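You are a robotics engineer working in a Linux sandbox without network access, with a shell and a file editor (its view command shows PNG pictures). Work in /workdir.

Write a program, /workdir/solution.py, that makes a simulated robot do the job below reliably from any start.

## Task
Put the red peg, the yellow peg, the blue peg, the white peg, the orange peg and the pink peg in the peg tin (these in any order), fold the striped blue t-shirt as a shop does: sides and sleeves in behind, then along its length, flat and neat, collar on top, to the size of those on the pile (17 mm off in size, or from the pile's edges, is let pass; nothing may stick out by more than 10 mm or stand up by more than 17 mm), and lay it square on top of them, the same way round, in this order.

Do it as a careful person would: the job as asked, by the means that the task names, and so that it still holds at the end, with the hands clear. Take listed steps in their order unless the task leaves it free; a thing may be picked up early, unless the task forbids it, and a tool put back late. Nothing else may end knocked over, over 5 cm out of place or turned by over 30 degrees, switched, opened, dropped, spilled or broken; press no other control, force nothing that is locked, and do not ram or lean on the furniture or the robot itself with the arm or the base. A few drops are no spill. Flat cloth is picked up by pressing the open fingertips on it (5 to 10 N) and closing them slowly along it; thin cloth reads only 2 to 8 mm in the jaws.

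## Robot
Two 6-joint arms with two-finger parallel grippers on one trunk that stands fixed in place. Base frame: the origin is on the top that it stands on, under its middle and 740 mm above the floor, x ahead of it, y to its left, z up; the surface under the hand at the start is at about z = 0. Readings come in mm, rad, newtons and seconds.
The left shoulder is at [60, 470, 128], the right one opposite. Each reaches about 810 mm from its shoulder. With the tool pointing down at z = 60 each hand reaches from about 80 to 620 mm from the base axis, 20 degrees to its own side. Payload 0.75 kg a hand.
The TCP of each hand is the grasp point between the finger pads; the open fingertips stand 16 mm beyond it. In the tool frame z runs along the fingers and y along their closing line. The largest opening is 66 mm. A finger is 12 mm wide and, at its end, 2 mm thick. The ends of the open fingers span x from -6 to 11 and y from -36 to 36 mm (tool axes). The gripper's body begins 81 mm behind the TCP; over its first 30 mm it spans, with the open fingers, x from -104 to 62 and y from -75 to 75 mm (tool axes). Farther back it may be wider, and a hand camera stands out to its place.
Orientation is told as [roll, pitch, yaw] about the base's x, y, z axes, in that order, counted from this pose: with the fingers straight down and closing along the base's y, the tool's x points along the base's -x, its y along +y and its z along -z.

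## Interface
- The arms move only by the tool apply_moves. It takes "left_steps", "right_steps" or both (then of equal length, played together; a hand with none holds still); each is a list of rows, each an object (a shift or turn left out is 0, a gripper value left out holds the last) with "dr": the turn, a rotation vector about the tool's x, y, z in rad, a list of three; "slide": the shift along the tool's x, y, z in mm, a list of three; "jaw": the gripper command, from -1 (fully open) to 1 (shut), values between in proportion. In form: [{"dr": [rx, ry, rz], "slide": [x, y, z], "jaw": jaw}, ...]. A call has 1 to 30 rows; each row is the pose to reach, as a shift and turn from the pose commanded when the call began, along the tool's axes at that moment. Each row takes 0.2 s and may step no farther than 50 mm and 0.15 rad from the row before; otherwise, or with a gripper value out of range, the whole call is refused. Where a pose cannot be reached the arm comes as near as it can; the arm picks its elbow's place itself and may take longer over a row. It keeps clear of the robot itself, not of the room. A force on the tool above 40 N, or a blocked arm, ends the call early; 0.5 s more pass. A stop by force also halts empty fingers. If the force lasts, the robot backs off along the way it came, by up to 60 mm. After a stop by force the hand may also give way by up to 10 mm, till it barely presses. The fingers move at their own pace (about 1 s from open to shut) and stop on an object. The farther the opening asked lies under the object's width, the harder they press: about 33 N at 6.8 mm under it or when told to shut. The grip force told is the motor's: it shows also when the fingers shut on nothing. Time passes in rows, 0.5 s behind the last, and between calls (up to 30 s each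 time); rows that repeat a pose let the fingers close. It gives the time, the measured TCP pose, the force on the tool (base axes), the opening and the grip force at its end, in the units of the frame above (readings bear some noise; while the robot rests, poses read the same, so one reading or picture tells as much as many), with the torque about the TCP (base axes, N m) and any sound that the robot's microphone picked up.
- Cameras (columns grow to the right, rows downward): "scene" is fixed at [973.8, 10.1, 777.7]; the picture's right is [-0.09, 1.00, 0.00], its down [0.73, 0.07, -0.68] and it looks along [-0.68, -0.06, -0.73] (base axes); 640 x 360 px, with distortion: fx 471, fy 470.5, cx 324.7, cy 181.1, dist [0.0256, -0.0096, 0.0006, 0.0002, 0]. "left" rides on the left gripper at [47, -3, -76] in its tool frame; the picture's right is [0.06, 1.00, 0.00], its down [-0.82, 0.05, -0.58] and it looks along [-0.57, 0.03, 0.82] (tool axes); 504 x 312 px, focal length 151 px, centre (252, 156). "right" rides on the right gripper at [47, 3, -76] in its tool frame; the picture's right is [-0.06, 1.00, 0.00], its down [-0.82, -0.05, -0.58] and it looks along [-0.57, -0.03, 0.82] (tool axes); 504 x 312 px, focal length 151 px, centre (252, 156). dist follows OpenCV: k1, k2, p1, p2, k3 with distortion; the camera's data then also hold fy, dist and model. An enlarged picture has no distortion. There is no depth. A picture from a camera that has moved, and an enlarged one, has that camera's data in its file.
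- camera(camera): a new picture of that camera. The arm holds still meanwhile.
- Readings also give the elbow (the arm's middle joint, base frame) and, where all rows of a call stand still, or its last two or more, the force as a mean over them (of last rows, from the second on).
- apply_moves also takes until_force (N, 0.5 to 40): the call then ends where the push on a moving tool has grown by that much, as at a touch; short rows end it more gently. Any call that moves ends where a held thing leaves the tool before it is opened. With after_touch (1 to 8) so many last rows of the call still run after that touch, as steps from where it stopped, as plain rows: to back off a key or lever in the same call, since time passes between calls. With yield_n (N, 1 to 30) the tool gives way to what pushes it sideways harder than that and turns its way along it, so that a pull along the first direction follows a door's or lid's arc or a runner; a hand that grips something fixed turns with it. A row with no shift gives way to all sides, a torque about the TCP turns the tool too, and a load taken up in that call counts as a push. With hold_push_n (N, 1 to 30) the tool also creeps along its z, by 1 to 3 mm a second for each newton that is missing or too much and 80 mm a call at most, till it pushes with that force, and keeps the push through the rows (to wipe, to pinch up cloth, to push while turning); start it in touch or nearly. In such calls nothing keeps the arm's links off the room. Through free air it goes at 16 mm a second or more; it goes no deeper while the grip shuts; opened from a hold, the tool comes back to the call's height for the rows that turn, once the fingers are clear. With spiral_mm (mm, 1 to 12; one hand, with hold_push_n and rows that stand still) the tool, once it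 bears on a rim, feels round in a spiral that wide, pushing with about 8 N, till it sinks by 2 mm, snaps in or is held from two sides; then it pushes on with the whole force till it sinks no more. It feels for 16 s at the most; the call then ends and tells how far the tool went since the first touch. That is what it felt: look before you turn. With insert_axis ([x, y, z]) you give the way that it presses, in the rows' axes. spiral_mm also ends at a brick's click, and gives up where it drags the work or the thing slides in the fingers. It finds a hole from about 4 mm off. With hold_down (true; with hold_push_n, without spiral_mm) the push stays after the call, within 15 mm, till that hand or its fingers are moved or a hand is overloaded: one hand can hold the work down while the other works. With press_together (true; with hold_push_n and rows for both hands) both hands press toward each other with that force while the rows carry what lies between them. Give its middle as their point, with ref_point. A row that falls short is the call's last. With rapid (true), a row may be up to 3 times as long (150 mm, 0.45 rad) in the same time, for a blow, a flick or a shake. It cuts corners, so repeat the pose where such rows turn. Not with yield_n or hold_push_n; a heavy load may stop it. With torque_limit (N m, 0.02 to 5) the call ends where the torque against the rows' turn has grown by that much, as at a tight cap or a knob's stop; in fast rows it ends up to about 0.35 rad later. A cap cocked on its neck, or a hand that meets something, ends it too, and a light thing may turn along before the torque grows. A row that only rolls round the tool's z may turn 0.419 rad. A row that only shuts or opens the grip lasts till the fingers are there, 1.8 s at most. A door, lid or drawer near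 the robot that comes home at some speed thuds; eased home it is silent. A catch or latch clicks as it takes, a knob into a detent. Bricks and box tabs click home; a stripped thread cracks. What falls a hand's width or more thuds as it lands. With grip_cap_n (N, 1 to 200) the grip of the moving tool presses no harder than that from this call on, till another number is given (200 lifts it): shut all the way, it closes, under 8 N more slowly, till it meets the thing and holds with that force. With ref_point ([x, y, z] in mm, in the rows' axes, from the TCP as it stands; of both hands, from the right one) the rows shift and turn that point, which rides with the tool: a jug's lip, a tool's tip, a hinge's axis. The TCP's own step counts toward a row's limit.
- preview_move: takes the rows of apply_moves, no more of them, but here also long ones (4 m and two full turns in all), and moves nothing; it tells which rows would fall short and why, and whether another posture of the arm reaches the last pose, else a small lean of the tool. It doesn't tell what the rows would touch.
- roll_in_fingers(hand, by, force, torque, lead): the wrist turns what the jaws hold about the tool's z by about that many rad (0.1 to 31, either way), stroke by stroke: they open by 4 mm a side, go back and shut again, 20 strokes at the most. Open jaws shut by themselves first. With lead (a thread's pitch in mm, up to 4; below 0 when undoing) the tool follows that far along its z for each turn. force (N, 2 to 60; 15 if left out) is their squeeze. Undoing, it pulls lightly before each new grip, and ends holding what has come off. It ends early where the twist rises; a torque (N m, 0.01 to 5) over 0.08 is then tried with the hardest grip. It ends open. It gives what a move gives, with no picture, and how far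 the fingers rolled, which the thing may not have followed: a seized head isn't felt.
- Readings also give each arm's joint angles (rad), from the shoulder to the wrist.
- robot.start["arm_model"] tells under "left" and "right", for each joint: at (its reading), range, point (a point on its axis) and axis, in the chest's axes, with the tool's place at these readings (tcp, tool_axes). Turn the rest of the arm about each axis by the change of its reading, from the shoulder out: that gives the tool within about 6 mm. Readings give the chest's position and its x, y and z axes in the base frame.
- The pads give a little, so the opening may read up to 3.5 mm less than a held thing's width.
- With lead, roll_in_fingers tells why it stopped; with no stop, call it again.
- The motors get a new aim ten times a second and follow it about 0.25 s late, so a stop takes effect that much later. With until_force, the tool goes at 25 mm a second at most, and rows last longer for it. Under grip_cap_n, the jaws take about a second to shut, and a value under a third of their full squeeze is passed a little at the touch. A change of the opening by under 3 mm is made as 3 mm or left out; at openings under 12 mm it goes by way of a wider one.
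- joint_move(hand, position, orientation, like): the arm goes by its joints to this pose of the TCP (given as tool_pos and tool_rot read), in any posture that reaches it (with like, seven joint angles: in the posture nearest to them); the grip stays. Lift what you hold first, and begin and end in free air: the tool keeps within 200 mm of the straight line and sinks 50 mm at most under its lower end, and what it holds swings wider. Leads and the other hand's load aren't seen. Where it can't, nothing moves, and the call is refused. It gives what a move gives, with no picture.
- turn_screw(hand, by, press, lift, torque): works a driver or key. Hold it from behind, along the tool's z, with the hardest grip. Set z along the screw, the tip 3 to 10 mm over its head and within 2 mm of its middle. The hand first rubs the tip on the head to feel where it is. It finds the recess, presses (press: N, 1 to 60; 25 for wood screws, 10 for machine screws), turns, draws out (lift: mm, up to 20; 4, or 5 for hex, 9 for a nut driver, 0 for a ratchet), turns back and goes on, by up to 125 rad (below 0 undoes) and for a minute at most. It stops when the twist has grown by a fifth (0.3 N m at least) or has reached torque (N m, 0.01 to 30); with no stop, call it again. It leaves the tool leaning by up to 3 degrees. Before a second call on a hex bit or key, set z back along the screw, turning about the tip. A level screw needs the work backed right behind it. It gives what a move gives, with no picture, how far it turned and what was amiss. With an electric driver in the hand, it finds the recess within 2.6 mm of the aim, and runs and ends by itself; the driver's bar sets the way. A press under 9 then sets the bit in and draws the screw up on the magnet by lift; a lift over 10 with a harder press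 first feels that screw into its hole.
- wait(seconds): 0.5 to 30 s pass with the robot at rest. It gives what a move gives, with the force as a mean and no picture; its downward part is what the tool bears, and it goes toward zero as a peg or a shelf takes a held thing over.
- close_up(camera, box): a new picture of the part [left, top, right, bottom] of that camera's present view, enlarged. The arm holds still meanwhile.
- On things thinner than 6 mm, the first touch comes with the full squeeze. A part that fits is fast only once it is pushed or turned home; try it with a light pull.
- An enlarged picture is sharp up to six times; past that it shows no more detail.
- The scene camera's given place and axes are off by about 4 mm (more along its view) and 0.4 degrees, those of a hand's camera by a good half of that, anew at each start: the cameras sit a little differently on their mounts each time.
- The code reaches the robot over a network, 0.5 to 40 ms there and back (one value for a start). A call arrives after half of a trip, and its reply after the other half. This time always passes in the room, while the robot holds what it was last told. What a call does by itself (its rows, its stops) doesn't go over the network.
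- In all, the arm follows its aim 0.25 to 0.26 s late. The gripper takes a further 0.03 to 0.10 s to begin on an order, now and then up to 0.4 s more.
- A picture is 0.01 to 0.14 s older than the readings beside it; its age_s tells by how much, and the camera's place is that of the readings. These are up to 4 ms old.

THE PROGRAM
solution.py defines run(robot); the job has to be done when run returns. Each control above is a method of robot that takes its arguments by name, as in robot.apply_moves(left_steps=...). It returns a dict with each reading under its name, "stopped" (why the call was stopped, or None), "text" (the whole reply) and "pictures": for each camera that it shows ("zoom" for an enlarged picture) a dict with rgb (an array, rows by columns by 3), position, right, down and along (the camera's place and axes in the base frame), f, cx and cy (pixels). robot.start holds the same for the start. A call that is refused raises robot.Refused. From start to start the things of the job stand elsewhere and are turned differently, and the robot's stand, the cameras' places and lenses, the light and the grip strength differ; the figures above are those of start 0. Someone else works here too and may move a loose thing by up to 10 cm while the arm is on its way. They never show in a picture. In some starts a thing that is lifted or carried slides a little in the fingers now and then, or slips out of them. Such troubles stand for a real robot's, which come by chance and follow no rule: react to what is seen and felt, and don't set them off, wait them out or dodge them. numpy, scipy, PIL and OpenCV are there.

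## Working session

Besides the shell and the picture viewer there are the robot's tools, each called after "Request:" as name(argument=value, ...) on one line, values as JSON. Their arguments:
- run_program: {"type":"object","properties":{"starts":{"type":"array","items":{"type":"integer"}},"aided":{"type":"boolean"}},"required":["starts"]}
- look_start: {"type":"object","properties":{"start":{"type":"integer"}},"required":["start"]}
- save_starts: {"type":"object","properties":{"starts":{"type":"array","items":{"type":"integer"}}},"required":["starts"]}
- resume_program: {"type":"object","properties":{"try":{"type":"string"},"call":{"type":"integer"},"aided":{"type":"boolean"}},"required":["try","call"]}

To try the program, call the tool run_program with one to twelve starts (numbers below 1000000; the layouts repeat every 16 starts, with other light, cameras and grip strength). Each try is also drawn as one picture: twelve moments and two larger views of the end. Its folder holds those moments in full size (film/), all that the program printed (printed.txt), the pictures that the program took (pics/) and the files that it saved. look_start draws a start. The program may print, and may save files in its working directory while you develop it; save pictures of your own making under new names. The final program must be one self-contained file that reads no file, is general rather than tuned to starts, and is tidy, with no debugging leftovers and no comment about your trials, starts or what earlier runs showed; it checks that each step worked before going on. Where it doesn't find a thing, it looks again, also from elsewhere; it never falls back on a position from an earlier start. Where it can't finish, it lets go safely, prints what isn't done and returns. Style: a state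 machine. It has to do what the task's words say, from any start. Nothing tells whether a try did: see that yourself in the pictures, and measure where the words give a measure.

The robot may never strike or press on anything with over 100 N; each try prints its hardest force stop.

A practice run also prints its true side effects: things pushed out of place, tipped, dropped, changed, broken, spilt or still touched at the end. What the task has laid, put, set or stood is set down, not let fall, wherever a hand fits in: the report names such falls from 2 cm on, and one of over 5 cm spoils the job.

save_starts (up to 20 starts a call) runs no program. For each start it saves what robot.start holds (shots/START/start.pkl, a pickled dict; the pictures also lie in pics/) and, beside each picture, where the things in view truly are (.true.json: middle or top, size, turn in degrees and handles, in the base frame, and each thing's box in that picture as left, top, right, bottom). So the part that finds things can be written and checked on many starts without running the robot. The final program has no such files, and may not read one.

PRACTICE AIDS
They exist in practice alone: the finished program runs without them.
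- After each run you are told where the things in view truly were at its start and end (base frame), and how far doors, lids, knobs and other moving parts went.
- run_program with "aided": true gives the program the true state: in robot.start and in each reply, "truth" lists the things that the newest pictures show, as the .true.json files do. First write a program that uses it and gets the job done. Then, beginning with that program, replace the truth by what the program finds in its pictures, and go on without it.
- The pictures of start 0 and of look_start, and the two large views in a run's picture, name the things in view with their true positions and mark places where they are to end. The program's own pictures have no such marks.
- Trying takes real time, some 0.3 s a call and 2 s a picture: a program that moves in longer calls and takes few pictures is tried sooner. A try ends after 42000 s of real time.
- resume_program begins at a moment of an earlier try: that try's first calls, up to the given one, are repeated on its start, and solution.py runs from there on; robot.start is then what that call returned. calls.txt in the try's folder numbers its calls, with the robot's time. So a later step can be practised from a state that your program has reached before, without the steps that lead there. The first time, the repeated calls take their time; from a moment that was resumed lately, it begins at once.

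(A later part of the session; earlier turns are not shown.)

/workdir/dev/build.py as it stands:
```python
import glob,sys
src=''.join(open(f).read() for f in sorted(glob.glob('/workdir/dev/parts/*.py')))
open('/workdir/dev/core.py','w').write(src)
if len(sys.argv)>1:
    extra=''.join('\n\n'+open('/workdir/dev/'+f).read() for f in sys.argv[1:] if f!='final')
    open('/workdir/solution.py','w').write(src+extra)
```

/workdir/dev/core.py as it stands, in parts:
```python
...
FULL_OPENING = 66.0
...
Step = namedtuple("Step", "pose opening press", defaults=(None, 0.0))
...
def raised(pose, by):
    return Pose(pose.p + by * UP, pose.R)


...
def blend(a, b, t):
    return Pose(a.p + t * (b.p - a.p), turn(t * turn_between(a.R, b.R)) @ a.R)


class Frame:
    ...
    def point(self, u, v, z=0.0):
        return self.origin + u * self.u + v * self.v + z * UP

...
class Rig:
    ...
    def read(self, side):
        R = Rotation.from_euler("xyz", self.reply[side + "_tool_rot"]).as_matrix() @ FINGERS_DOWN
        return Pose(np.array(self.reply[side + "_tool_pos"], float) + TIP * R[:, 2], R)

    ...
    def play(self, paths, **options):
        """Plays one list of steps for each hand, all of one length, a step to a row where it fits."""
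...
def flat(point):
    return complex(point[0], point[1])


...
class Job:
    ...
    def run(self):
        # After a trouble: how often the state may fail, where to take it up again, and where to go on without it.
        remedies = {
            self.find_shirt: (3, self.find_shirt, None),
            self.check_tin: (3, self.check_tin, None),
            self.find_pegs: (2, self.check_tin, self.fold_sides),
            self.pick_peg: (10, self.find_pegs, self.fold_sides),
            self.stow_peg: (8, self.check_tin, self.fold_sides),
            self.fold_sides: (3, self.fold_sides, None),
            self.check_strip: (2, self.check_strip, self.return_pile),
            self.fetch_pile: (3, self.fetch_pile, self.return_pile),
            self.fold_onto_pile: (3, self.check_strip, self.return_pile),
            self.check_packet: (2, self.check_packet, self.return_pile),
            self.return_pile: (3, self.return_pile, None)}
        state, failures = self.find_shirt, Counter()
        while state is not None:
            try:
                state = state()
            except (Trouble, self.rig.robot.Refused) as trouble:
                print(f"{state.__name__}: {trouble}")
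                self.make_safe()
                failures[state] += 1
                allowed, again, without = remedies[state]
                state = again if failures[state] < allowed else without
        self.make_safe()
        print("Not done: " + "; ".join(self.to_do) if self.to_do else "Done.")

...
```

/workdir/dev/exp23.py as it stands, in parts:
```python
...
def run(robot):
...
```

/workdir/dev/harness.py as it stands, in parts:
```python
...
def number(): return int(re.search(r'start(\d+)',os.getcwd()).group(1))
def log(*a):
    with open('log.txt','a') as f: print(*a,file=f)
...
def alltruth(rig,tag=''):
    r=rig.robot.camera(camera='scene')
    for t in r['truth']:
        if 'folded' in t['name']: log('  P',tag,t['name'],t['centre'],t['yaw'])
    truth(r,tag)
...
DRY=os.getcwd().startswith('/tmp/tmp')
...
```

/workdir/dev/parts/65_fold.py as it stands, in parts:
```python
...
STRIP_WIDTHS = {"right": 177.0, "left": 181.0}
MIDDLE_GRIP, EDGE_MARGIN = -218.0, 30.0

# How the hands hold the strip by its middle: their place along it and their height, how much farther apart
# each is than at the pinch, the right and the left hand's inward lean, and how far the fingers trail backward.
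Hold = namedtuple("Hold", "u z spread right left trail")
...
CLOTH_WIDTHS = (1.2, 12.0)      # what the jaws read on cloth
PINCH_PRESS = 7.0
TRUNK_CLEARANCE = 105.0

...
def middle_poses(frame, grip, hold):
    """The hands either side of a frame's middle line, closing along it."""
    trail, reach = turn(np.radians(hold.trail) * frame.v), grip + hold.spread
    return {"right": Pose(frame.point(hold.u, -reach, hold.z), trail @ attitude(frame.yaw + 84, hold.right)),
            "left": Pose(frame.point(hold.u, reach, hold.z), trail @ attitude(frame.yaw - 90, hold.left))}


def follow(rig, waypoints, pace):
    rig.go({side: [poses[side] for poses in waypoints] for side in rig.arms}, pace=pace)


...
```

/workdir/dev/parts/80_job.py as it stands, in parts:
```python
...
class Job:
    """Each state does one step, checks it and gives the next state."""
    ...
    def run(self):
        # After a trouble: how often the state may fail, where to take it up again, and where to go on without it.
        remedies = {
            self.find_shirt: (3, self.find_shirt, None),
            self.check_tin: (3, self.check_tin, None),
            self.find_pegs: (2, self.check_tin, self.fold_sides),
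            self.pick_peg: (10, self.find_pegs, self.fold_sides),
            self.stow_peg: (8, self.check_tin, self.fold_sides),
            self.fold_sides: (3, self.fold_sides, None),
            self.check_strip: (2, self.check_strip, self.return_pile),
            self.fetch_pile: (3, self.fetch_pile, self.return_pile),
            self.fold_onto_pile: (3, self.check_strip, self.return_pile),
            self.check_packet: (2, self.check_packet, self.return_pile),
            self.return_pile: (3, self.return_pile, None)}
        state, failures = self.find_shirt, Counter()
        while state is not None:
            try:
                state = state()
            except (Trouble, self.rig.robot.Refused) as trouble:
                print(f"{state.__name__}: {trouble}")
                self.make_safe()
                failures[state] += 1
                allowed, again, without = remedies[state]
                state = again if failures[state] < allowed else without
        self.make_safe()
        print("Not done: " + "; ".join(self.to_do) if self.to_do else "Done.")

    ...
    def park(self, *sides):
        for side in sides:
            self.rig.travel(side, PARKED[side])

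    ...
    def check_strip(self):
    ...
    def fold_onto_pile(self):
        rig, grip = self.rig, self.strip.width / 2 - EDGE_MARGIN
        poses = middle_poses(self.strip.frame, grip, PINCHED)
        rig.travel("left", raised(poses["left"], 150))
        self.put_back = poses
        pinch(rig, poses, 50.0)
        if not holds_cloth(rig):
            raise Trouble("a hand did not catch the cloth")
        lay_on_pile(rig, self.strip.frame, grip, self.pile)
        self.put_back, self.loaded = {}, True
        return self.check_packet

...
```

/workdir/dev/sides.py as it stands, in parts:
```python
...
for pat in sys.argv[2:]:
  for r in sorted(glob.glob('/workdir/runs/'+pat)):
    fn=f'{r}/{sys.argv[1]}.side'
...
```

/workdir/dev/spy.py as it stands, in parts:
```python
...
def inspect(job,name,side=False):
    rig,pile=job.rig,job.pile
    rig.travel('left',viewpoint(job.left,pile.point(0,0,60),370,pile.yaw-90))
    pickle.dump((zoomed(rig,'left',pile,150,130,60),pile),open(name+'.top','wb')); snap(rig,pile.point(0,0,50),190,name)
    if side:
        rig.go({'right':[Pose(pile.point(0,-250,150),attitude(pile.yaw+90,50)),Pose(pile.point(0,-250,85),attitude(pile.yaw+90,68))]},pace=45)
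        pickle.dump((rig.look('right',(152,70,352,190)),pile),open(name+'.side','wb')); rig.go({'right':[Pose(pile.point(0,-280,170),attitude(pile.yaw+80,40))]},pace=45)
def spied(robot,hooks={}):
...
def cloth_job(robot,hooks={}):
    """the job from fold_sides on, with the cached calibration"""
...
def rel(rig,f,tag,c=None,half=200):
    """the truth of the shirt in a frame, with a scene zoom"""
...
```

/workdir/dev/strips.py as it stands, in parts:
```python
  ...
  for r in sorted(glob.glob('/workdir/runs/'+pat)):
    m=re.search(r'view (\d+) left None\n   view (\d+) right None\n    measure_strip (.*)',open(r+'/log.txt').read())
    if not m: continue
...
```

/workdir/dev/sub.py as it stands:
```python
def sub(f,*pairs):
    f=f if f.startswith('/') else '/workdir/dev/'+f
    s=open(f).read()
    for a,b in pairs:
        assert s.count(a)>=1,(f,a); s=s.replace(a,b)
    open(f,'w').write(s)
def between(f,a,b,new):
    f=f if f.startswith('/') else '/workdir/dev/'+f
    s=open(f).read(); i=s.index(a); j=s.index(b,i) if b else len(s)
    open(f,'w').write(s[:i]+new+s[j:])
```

View /workdir/dev/m.png

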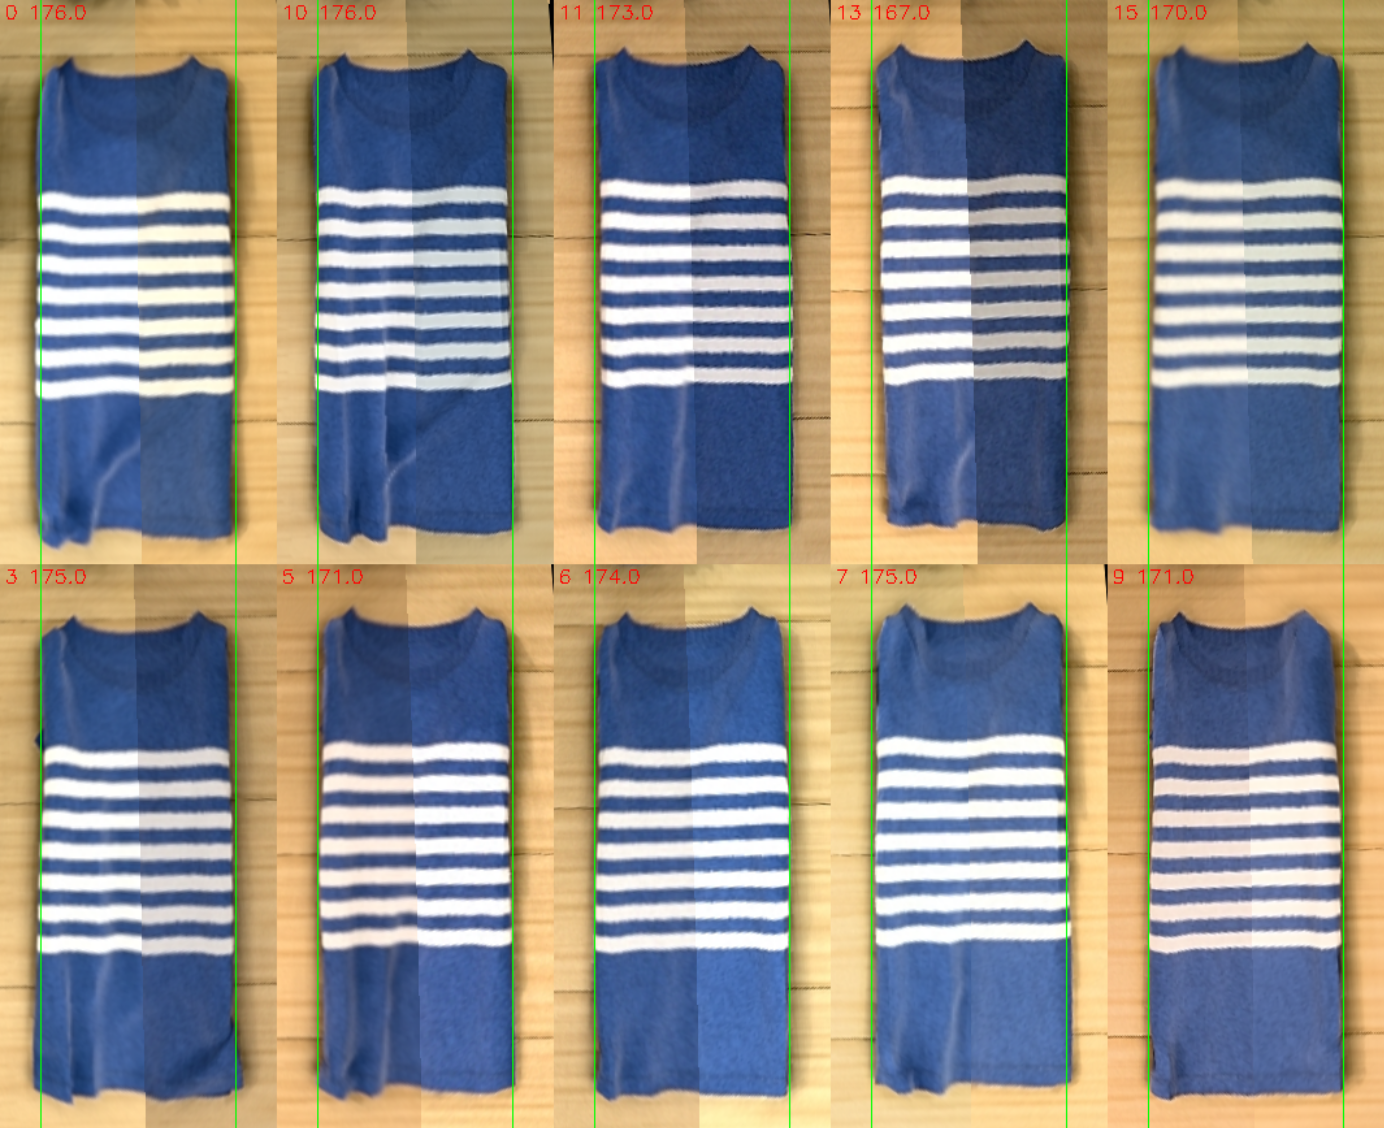

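View /workdir/dev/m1.png

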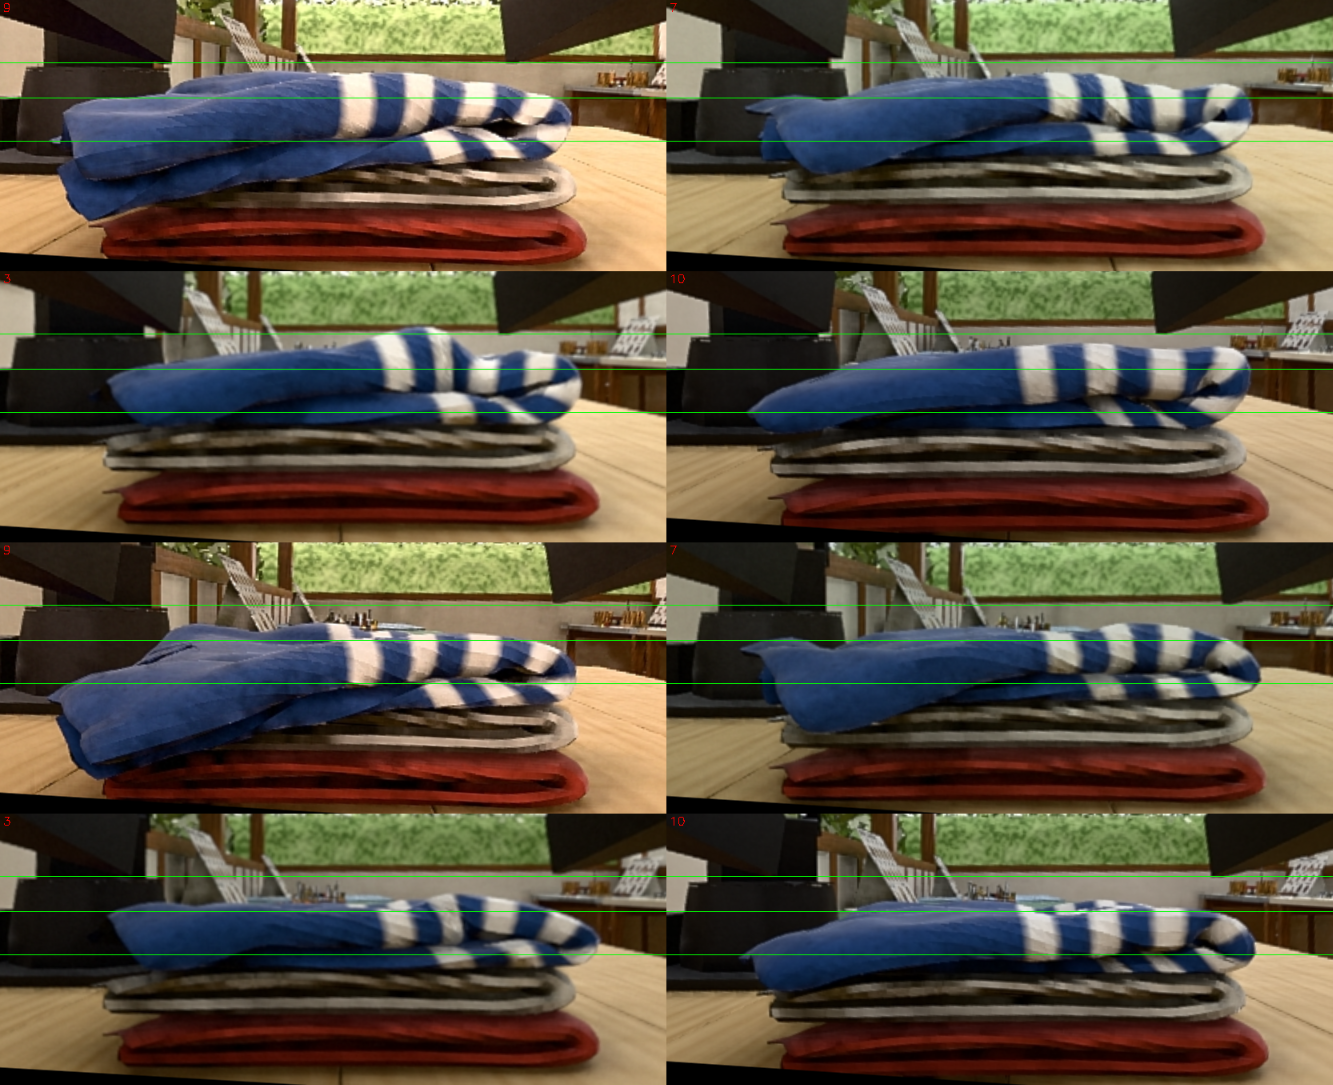

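```bash
cd /workdir/dev && cat > tab.py <<'E'
"""tab.py run... : grips at the middle fold against the flare"""
import sys,glob,re,numpy as np
for pat in sys.argv[1:]:
  for r in sorted(glob.glob('/workdir/runs/'+pat)):
    t=open(r+'/log.txt').read()
    if 'fold_onto_pile' not in t: continue
    s=t[t.rindex('\nfold_onto_pile'):]
    rows=re.findall(r'(shut|foll) t=\S+ rt=\S+ (l|r) p=\[(.*?)\] e=\[(.*?)\] er=\[(.*?)\] F=\[(.*?)\] w=(\S+)',s)
    f=lambda x:np.array(x.split(),float)
    if len(rows)<6: continue
    st=re.findall(r'measure_strip \S+ (\S+) (\S+)',t)[-1]; mp=re.search(r'measure_packet \[(.*?)\]',s); R=re.search(r'R (?:p0|packet) top (\S+) own (.*?) neck (.*?) cor (.*)',s)
    cor=np.array(eval(R.group(4))); back=cor[cor[:,0]<0][:,1]; fr=cor[cor[:,0]>0][:,1]
    print(r.split('/')[-1].replace('_start',' ').ljust(7),'strip',st[1],'wR',rows[1][6],rows[3][6],'wL',rows[0][6],rows[2][6],'| shut eR',f(rows[1][3]),'eL',f(rows[0][3]),'| gap hang',round(np.linalg.norm(f(rows[2][2])-f(rows[3][2]))-np.linalg.norm(f(rows[0][2])-f(rows[1][2])),1),'| over',f(mp.group(1))[2:] if mp else '','back',back.min(),back.max(),'fold',fr.min(),fr.max(),'top',R.group(1))
E
python3 tab.py '021_*' '024_*'
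```

```text
021 0   strip 170.0 wR 5.3 4.6 wL 5.3 4.6 | shut eR [ 6.6 -4.5  1.2] eL [3.4 1.6 0.4] | gap hang -3.7 | over [ 0.5 10.5] back -86 101 fold -88 75 top 79.0
021 1   strip 178.0 wR 7.4 6.7 wL 6.4 5.4 | shut eR [0.8 2.5 2. ] eL [ 0.  -1.3  1.1] | gap hang 8.8 | over [6.5 1.5] back -92 96 fold -84 92 top 75.0
021 10  strip 177.0 wR 6.8 6.8 wL 6.5 5.0 | shut eR [-0.5 -0.  -0.9] eL [ 0.9 -1.3  0.5] | gap hang 0.6 | over [4.5 9.5] back -88 105 fold -91 78 top 80.0
021 11  strip 176.0 wR 7.2 6.9 wL 6.1 5.1 | shut eR [ 0.  -1.8 -0.8] eL [-1.3 -1.1 -0.6] | gap hang 0.3 | over [3.5 0.5] back -81 94 fold -88 93 top 79.0
021 13  strip 169.0 wR 6.6 6.3 wL 6.3 5.9 | shut eR [ 8.  -3.5  2.4] eL [7.  3.4 3.9] | gap hang -11.0 | over [-5.5  9.5] back -81 95 fold -85 76 top 80.0
021 15  strip 175.0 wR 5.9 5.5 wL 7.2 6.6 | shut eR [2.  1.6 4.5] eL [ 0.  -0.6 -0.6] | gap hang 6.4 | over [ 1.5 14.5] back -98 106 fold -87 73 top 76.0
021 2   strip 163.0 wR 6.4 6.1 wL 5.9 5.8 | shut eR [ 7.4 -7.   1.1] eL [8.2 3.5 2.5] | gap hang -13.3 | over [ 7.5 -6.5] back -102 85 fold -81 65 top 76.0
021 3   strip 176.0 wR 7.4 7.0 wL 7.1 6.7 | shut eR [0.1 0.8 1.7] eL [-0.  -1.3  1. ] | gap hang 2.3 | over [-0.5  9.5] back -92 94 fold -87 82 top 83.0
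021 4   strip 177.5 wR 4.6 4.3 wL 6.0 5.0 | shut eR [-0.8 -2.7 -4. ] eL [-0.2 -1.4  0.5] | gap hang 5.9 | over [ 3.5 -4.5] back -96 78 fold -85 86 top 80.0
021 5   strip 173.0 wR 7.2 6.7 wL 6.2 4.8 | shut eR [ 4.3 -1.3  1.4] eL [3.6 1.  2. ] | gap hang -3.4 | over [ 4.5 -7.5] back -102 79 fold -84 78 top 78.0
021 7   strip 173.0 wR 7.0 6.5 wL 5.0 4.5 | shut eR [-1.4  0.5  0.7] eL [ 0.3 -0.2  0.1] | gap hang 5.2 | over [-0.5 13.5] back -96 103 fold -85 78 top 80.0
021 9   strip 172.0 wR 7.2 6.2 wL 7.8 6.5 | shut eR [ 2.6 -2.1 -0.7] eL [1.9 0.5 1.3] | gap hang -6.7 | over [ 4.5 -7.5] back -97 79 fold -82 83 top 79.0
024 0   strip 176.0 wR 7.0 6.7 wL 7.2 7.0 | shut eR [ 0.4 -1.1  1.6] eL [-0.6 -0.7  0.9] | gap hang 7.0 | over [-0.5  9.5] back -93 102 fold -88 81 top 76.0
024 10  strip 176.0 wR 7.6 6.8 wL 6.5 6.5 | shut eR [-1.  -0.9 -0.9] eL [ 0.  -1.3  0.4] | gap hang 5.9 | over [ 3.5 11.5] back -95 104 fold -89 80 top 77.0
024 11  strip 173.0 wR 7.0 6.6 wL 6.7 6.4 | shut eR [ 3.  -1.8 -0.8] eL [ 1.1 -0.1 -0.8] | gap hang 0.2 | over [ 9.5 -9.5] back -104 81 fold -81 77 top 74.0
024 13  strip 167.0 wR 6.3 6.3 wL 6.3 5.9 | shut eR [ 8.1 -4.7  2.7] eL [7.1 4.1 3.7] | gap hang -14.2 | over [-3.5 10.5] back -83 102 fold -93 71 top 81.0
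024 15  strip 170.0 wR 7.4 6.5 wL 6.8 6.3 | shut eR [ 5.1 -2.1  4.4] eL [ 4.8  2.4 -0.3] | gap hang -3.2 | over [ 2.5 -3.5] back -93 89 fold -88 81 top 77.0
024 3   strip 175.0 wR 6.9 6.6 wL 7.3 6.6 | shut eR [1.6 1.1 2.1] eL [-0.1 -1.3  1. ] | gap hang 6.2 | over [8.5 7.5] back -101 95 fold -89 80 top 83.0
024 5   strip 171.0 wR 4.8 4.3 wL 6.7 4.8 | shut eR [ 5.1 -3.1  1.7] eL [3.5 2.3 1.5] | gap hang -9.3 | over [ 3.5 13.5] back -99 106 fold -84 74 top 85.0
024 6   strip 174.0 wR 7.4 6.7 wL 6.7 5.2 | shut eR [ 2.7 -1.1  1. ] eL [-0.8 -1.5  0.3] | gap hang 4.2 | over [-3.5  0.5] back -71 89 fold -83 76 top 76.0
024 7   strip 175.0 wR 7.5 7.0 wL 6.5 6.0 | shut eR [-1.8  1.7  0.2] eL [-1.3 -0.8  0.2] | gap hang 6.7 | over [13.5 -3.5] back -112 82 fold -85 84 top 76.0
024 9   strip 171.0 wR 5.0 4.2 wL 8.5 7.2 | shut eR [ 3.1 -2.2 -0.8] eL [3.  1.4 1.2] | gap hang -3.3 | over [24.5  2.5] back -125 91 fold -81 79 top 80.0
```

```bash
cd /workdir/dev && grep -h 'find_tin' ../runs/024_start3/log.txt ../runs/024_start0/log.txt | tr -d ' ' | tr '\n' ' '; echo; grep -h 'down t' ../runs/024_start3/log.txt | cut -c1-150; python3 - <<'E'
from sub import *
sub('parts/65_fold.py',
('MIDDLE_GRIP, EDGE_MARGIN = -218.0, 30.0\n','MIDDLE_GRIP, EDGE_MARGIN = -218.0, 30.0\nLEAST_GRIP = 59.0       # from the middle line; any nearer and the two hands are in each other\'s way\n'),
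('PINCH_PRESS = 7.0\n','PINCH_PRESS, PAT_PRESS, STROKE_PRESS = 7.0, 7.0, 3.0\n'))
open('parts/65_fold.py','a').write('''

def pat(rig, spots, opening):
    """Presses the open fingertips of both hands on the cloth, at one pair of poses after another."""
    def steps(pose):
        return ([Step(raised(pose, 35), opening), Step(raised(pose, 8))]
                + [Step(pose, None, PAT_PRESS * share) for share in (0, 0.5, 1, 1)] + [Step(raised(pose, z)) for z in (12, 35)])

    follow(rig, [{side: Step(raised(pose, 60), opening) for side, pose in spots[0].items()}], 45)
    rig.play({side: [step for poses in spots for step in steps(poses[side])] for side in rig.arms})


def crease_sides(rig, strip):
    """Presses both long folds from the hem to the shoulders, so that they keep their place while the strip hangs."""
    holds = [Hold(u, 7, 0, np.interp(u, (-400, -30), (11, 25)), 21, 0) for u in np.linspace(-34, -388, 6)]
    spots = [middle_poses(strip.frame, strip.width / 2 - 10, hold) for hold in holds]
    pat(rig, spots, 36.0)
    follow(rig, [{side: raised(pose, 150) for side, pose in spots[-1].items()}], 45)


def smooth_packet(rig, pile):
    """Strokes the pinches' pleats out of the fold, then pats the shirt flat."""
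    inner, outer = (middle_poses(pile, reach, Hold(76, 60, 0, 26, 22, 0)) for reach in (61.0, 73.0))
    follow(rig, [{side: Step(raised(pose, 40), 36.0) for side, pose in inner.items()}] * 2, 30)
    rig.play({side: [Step(raised(inner[side], 8)), Step(inner[side])]
              + [Step(blend(inner[side], outer[side], t), None, STROKE_PRESS) for t in (0, 0, 0, 0.33, 0.67, 1, 1)]
              + [Step(raised(outer[side], z)) for z in (12, 26, 40)] for side in rig.arms})
    spots = [middle_poses(pile, reach, Hold(u, 58, 0, lean, lean - 3, 0))
             for u, reach, lean in ((64, 70, 24), (-8, 70, 24), (-8, 30, 43), (64, 30, 43))]
    pat(rig, spots, FULL_OPENING)
    follow(rig, [middle_poses(pile, 90, Hold(76, 170, 0, 30, 26, 0))], 45)
''')
E
python3 build.py; cat > ../solution.py <<'E'
import sys; sys.path.insert(0,'/workdir/dev')
from spy import *
STARTS=[9,7,3,5,10,13,0,15,11,2,4,1]
@guarded
def run(robot):
    core.EDGE_MARGIN=[30.,22.][STARTS.index(number())%2]; log('margin',core.EDGE_MARGIN)
    def see(job,name,side):
        inspect(job,name,side); rel(job.rig,job.pile,name)
    def crease(job):
        if job.home is None:
            rel(job.rig,job.strip.frame,'s0',job.strip.frame.point(-220,0),260)
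            crease_sides(job.rig,job.strip); Job.check_strip(job)
            rel(job.rig,job.strip.frame,'s1',job.strip.frame.point(-220,0),260)
    def smooth(job):
        if not os.path.exists('p3.top'):
            rel(job.rig,job.pile,'p0'); smooth_packet(job.rig,job.pile); job.park('right'); see(job,'p3',True)
    fol=core.follow
    def follow2(rig,w,pace):
        fol(rig,w,pace)
        if len(w)==4 and pace==30: rel(rig,J[0].pile,'hang',J[0].pile.point(-148,0,150),200)
    core.follow=follow2
    hooks={'fetch_pile':crease,'check_packet':smooth}
    job=cloth_job(robot,hooks) if DRY else spied(robot,hooks); J=[job]
    job.run(); alltruth(job.rig,'end')
E
python3 - <<'E'
from sub import *
sub('parts/80_job.py',('rig, grip = self.rig, self.strip.width / 2 - EDGE_MARGIN','rig, grip = self.rig, max(self.strip.width / 2 - EDGE_MARGIN, LEAST_GRIP)'))
E
python3 build.py; python3 dry.py 3 0 2>&1 | tail; cat /tmp/tmp*_start0/log.txt | tail -5
```

```text
find_tin(307,-227,32) find_tin(295,-221,32) find_tin(286,-214,37) find_tin(286,-213,37) find_tin(287,-213,37) find_tin(286,-213,37) find_tin(286,-213,37) find_tin(286,-214,37) find_tin(286,-213,37) find_tinNone find_tinNone find_tin(199,-174,2) find_tin(217,-162,2) find_tin(217,-162,2) find_tin(212,-162,2) find_tin(212,-163,2) find_tin(211,-162,2) find_tin(211,-162,2) find_tin(212,-162,2) find_tin(211,-162,2) 
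    down t=40.2 rt=144 r p=[ 428.9 -242.9    3.5] e=[ 0.6 -1.  -0.5] er=[ 0.   0.2 -0.3] F=[2.5 0.2 3.6] w=41.9
    down t=50.0 rt=186 r p=[ 251.6 -240.2    8.9] e=[-1.5 -0.6 -0.6] er=[-0.3  0.1  0.4] F=[1.1 1.1 3.9] w=14.1
    down t=58.0 rt=215 r p=[ 512.7 -270.5    3.4] e=[-0.9 -1.9 -0.6] er=[0.1 0.2 0. ] F=[1.9 0.1 3.5] w=42.1
    down t=67.9 rt=251 r p=[ 322.9 -194.9    8.6] e=[-0.8 -1.7 -0.9] er=[-0.2  0.1  0. ] F=[0.3 3.3 4.1] w=15.0
    down t=76.0 rt=276 r p=[ 569.  -246.     3.4] e=[-0.1 -0.6 -0.6] er=[ 0.2  0.1 -0.1] F=[2.9 0.4 3.2] w=42.0
    down t=86.0 rt=316 r p=[ 275.6 -223.1    8.9] e=[-1.4  1.  -0.6] er=[-0.3  0.4 -0.2] F=[1.  0.9 3.9] w=14.1
    down t=94.3 rt=344 r p=[429.1 -24.4   4.2] e=[ 0.5 -0.5 -0.4] er=[-0.1  0.  -0.1] F=[2.4 0.9 4.2] w=42.1
    down t=104.3 rt=384 r p=[ 299.  -205.9    9.2] e=[-0.3  1.4 -0.9] er=[-0.3  0.4  0.3] F=[0.7 2.2 4. ] w=14.8
    down t=112.6 rt=413 r p=[519.6 -81.2   3.5] e=[ 0.4 -2.1 -3.1] er=[ 0.2  0.  -0.2] F=[3.4 2.8 5. ] w=41.9
    down t=124.5 rt=462 r p=[ 292.7 -232.9   27. ] e=[-1.4 -0.9 -2.1] er=[-0.2  0.3 -0.1] F=[2.9 0.6 3.4] w=15.0
    down t=133.1 rt=492 r p=[572.2 -86.1   5.1] e=[-0.9 -0.3 -2.9] er=[ 0.3  0.2 -0.1] F=[-4.8 -2.7  3.4] w=42.0
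    down t=145.1 rt=549 r p=[ 269.9 -198.7   29.1] e=[-2.1  0.  -1.4] er=[-0.1  0.3  0.6] F=[0.1 1.2 5.7] w=13.9
Done.
3 ok 71 calls 139 s 16 pics /tmp/tmpbbxon47s_start3
Done.
0 ok 72 calls 139 s 17 pics /tmp/tmpf8o471_t_start0
    push_pile (390,590,-0)
    plan_strokes []
    plan_strokes []
PRINT Done.
  T end top 8.0 open 1.0 own [[565, 33, 2], [566, 366, 2], [219, 452, 3], [219, -52, 3]] neck [131.0, 200.0, 2.0] c [334.0, 200.0, 2.0] cor [[565, 33], [566, 366], [219, 452], [219, -52]] 
```

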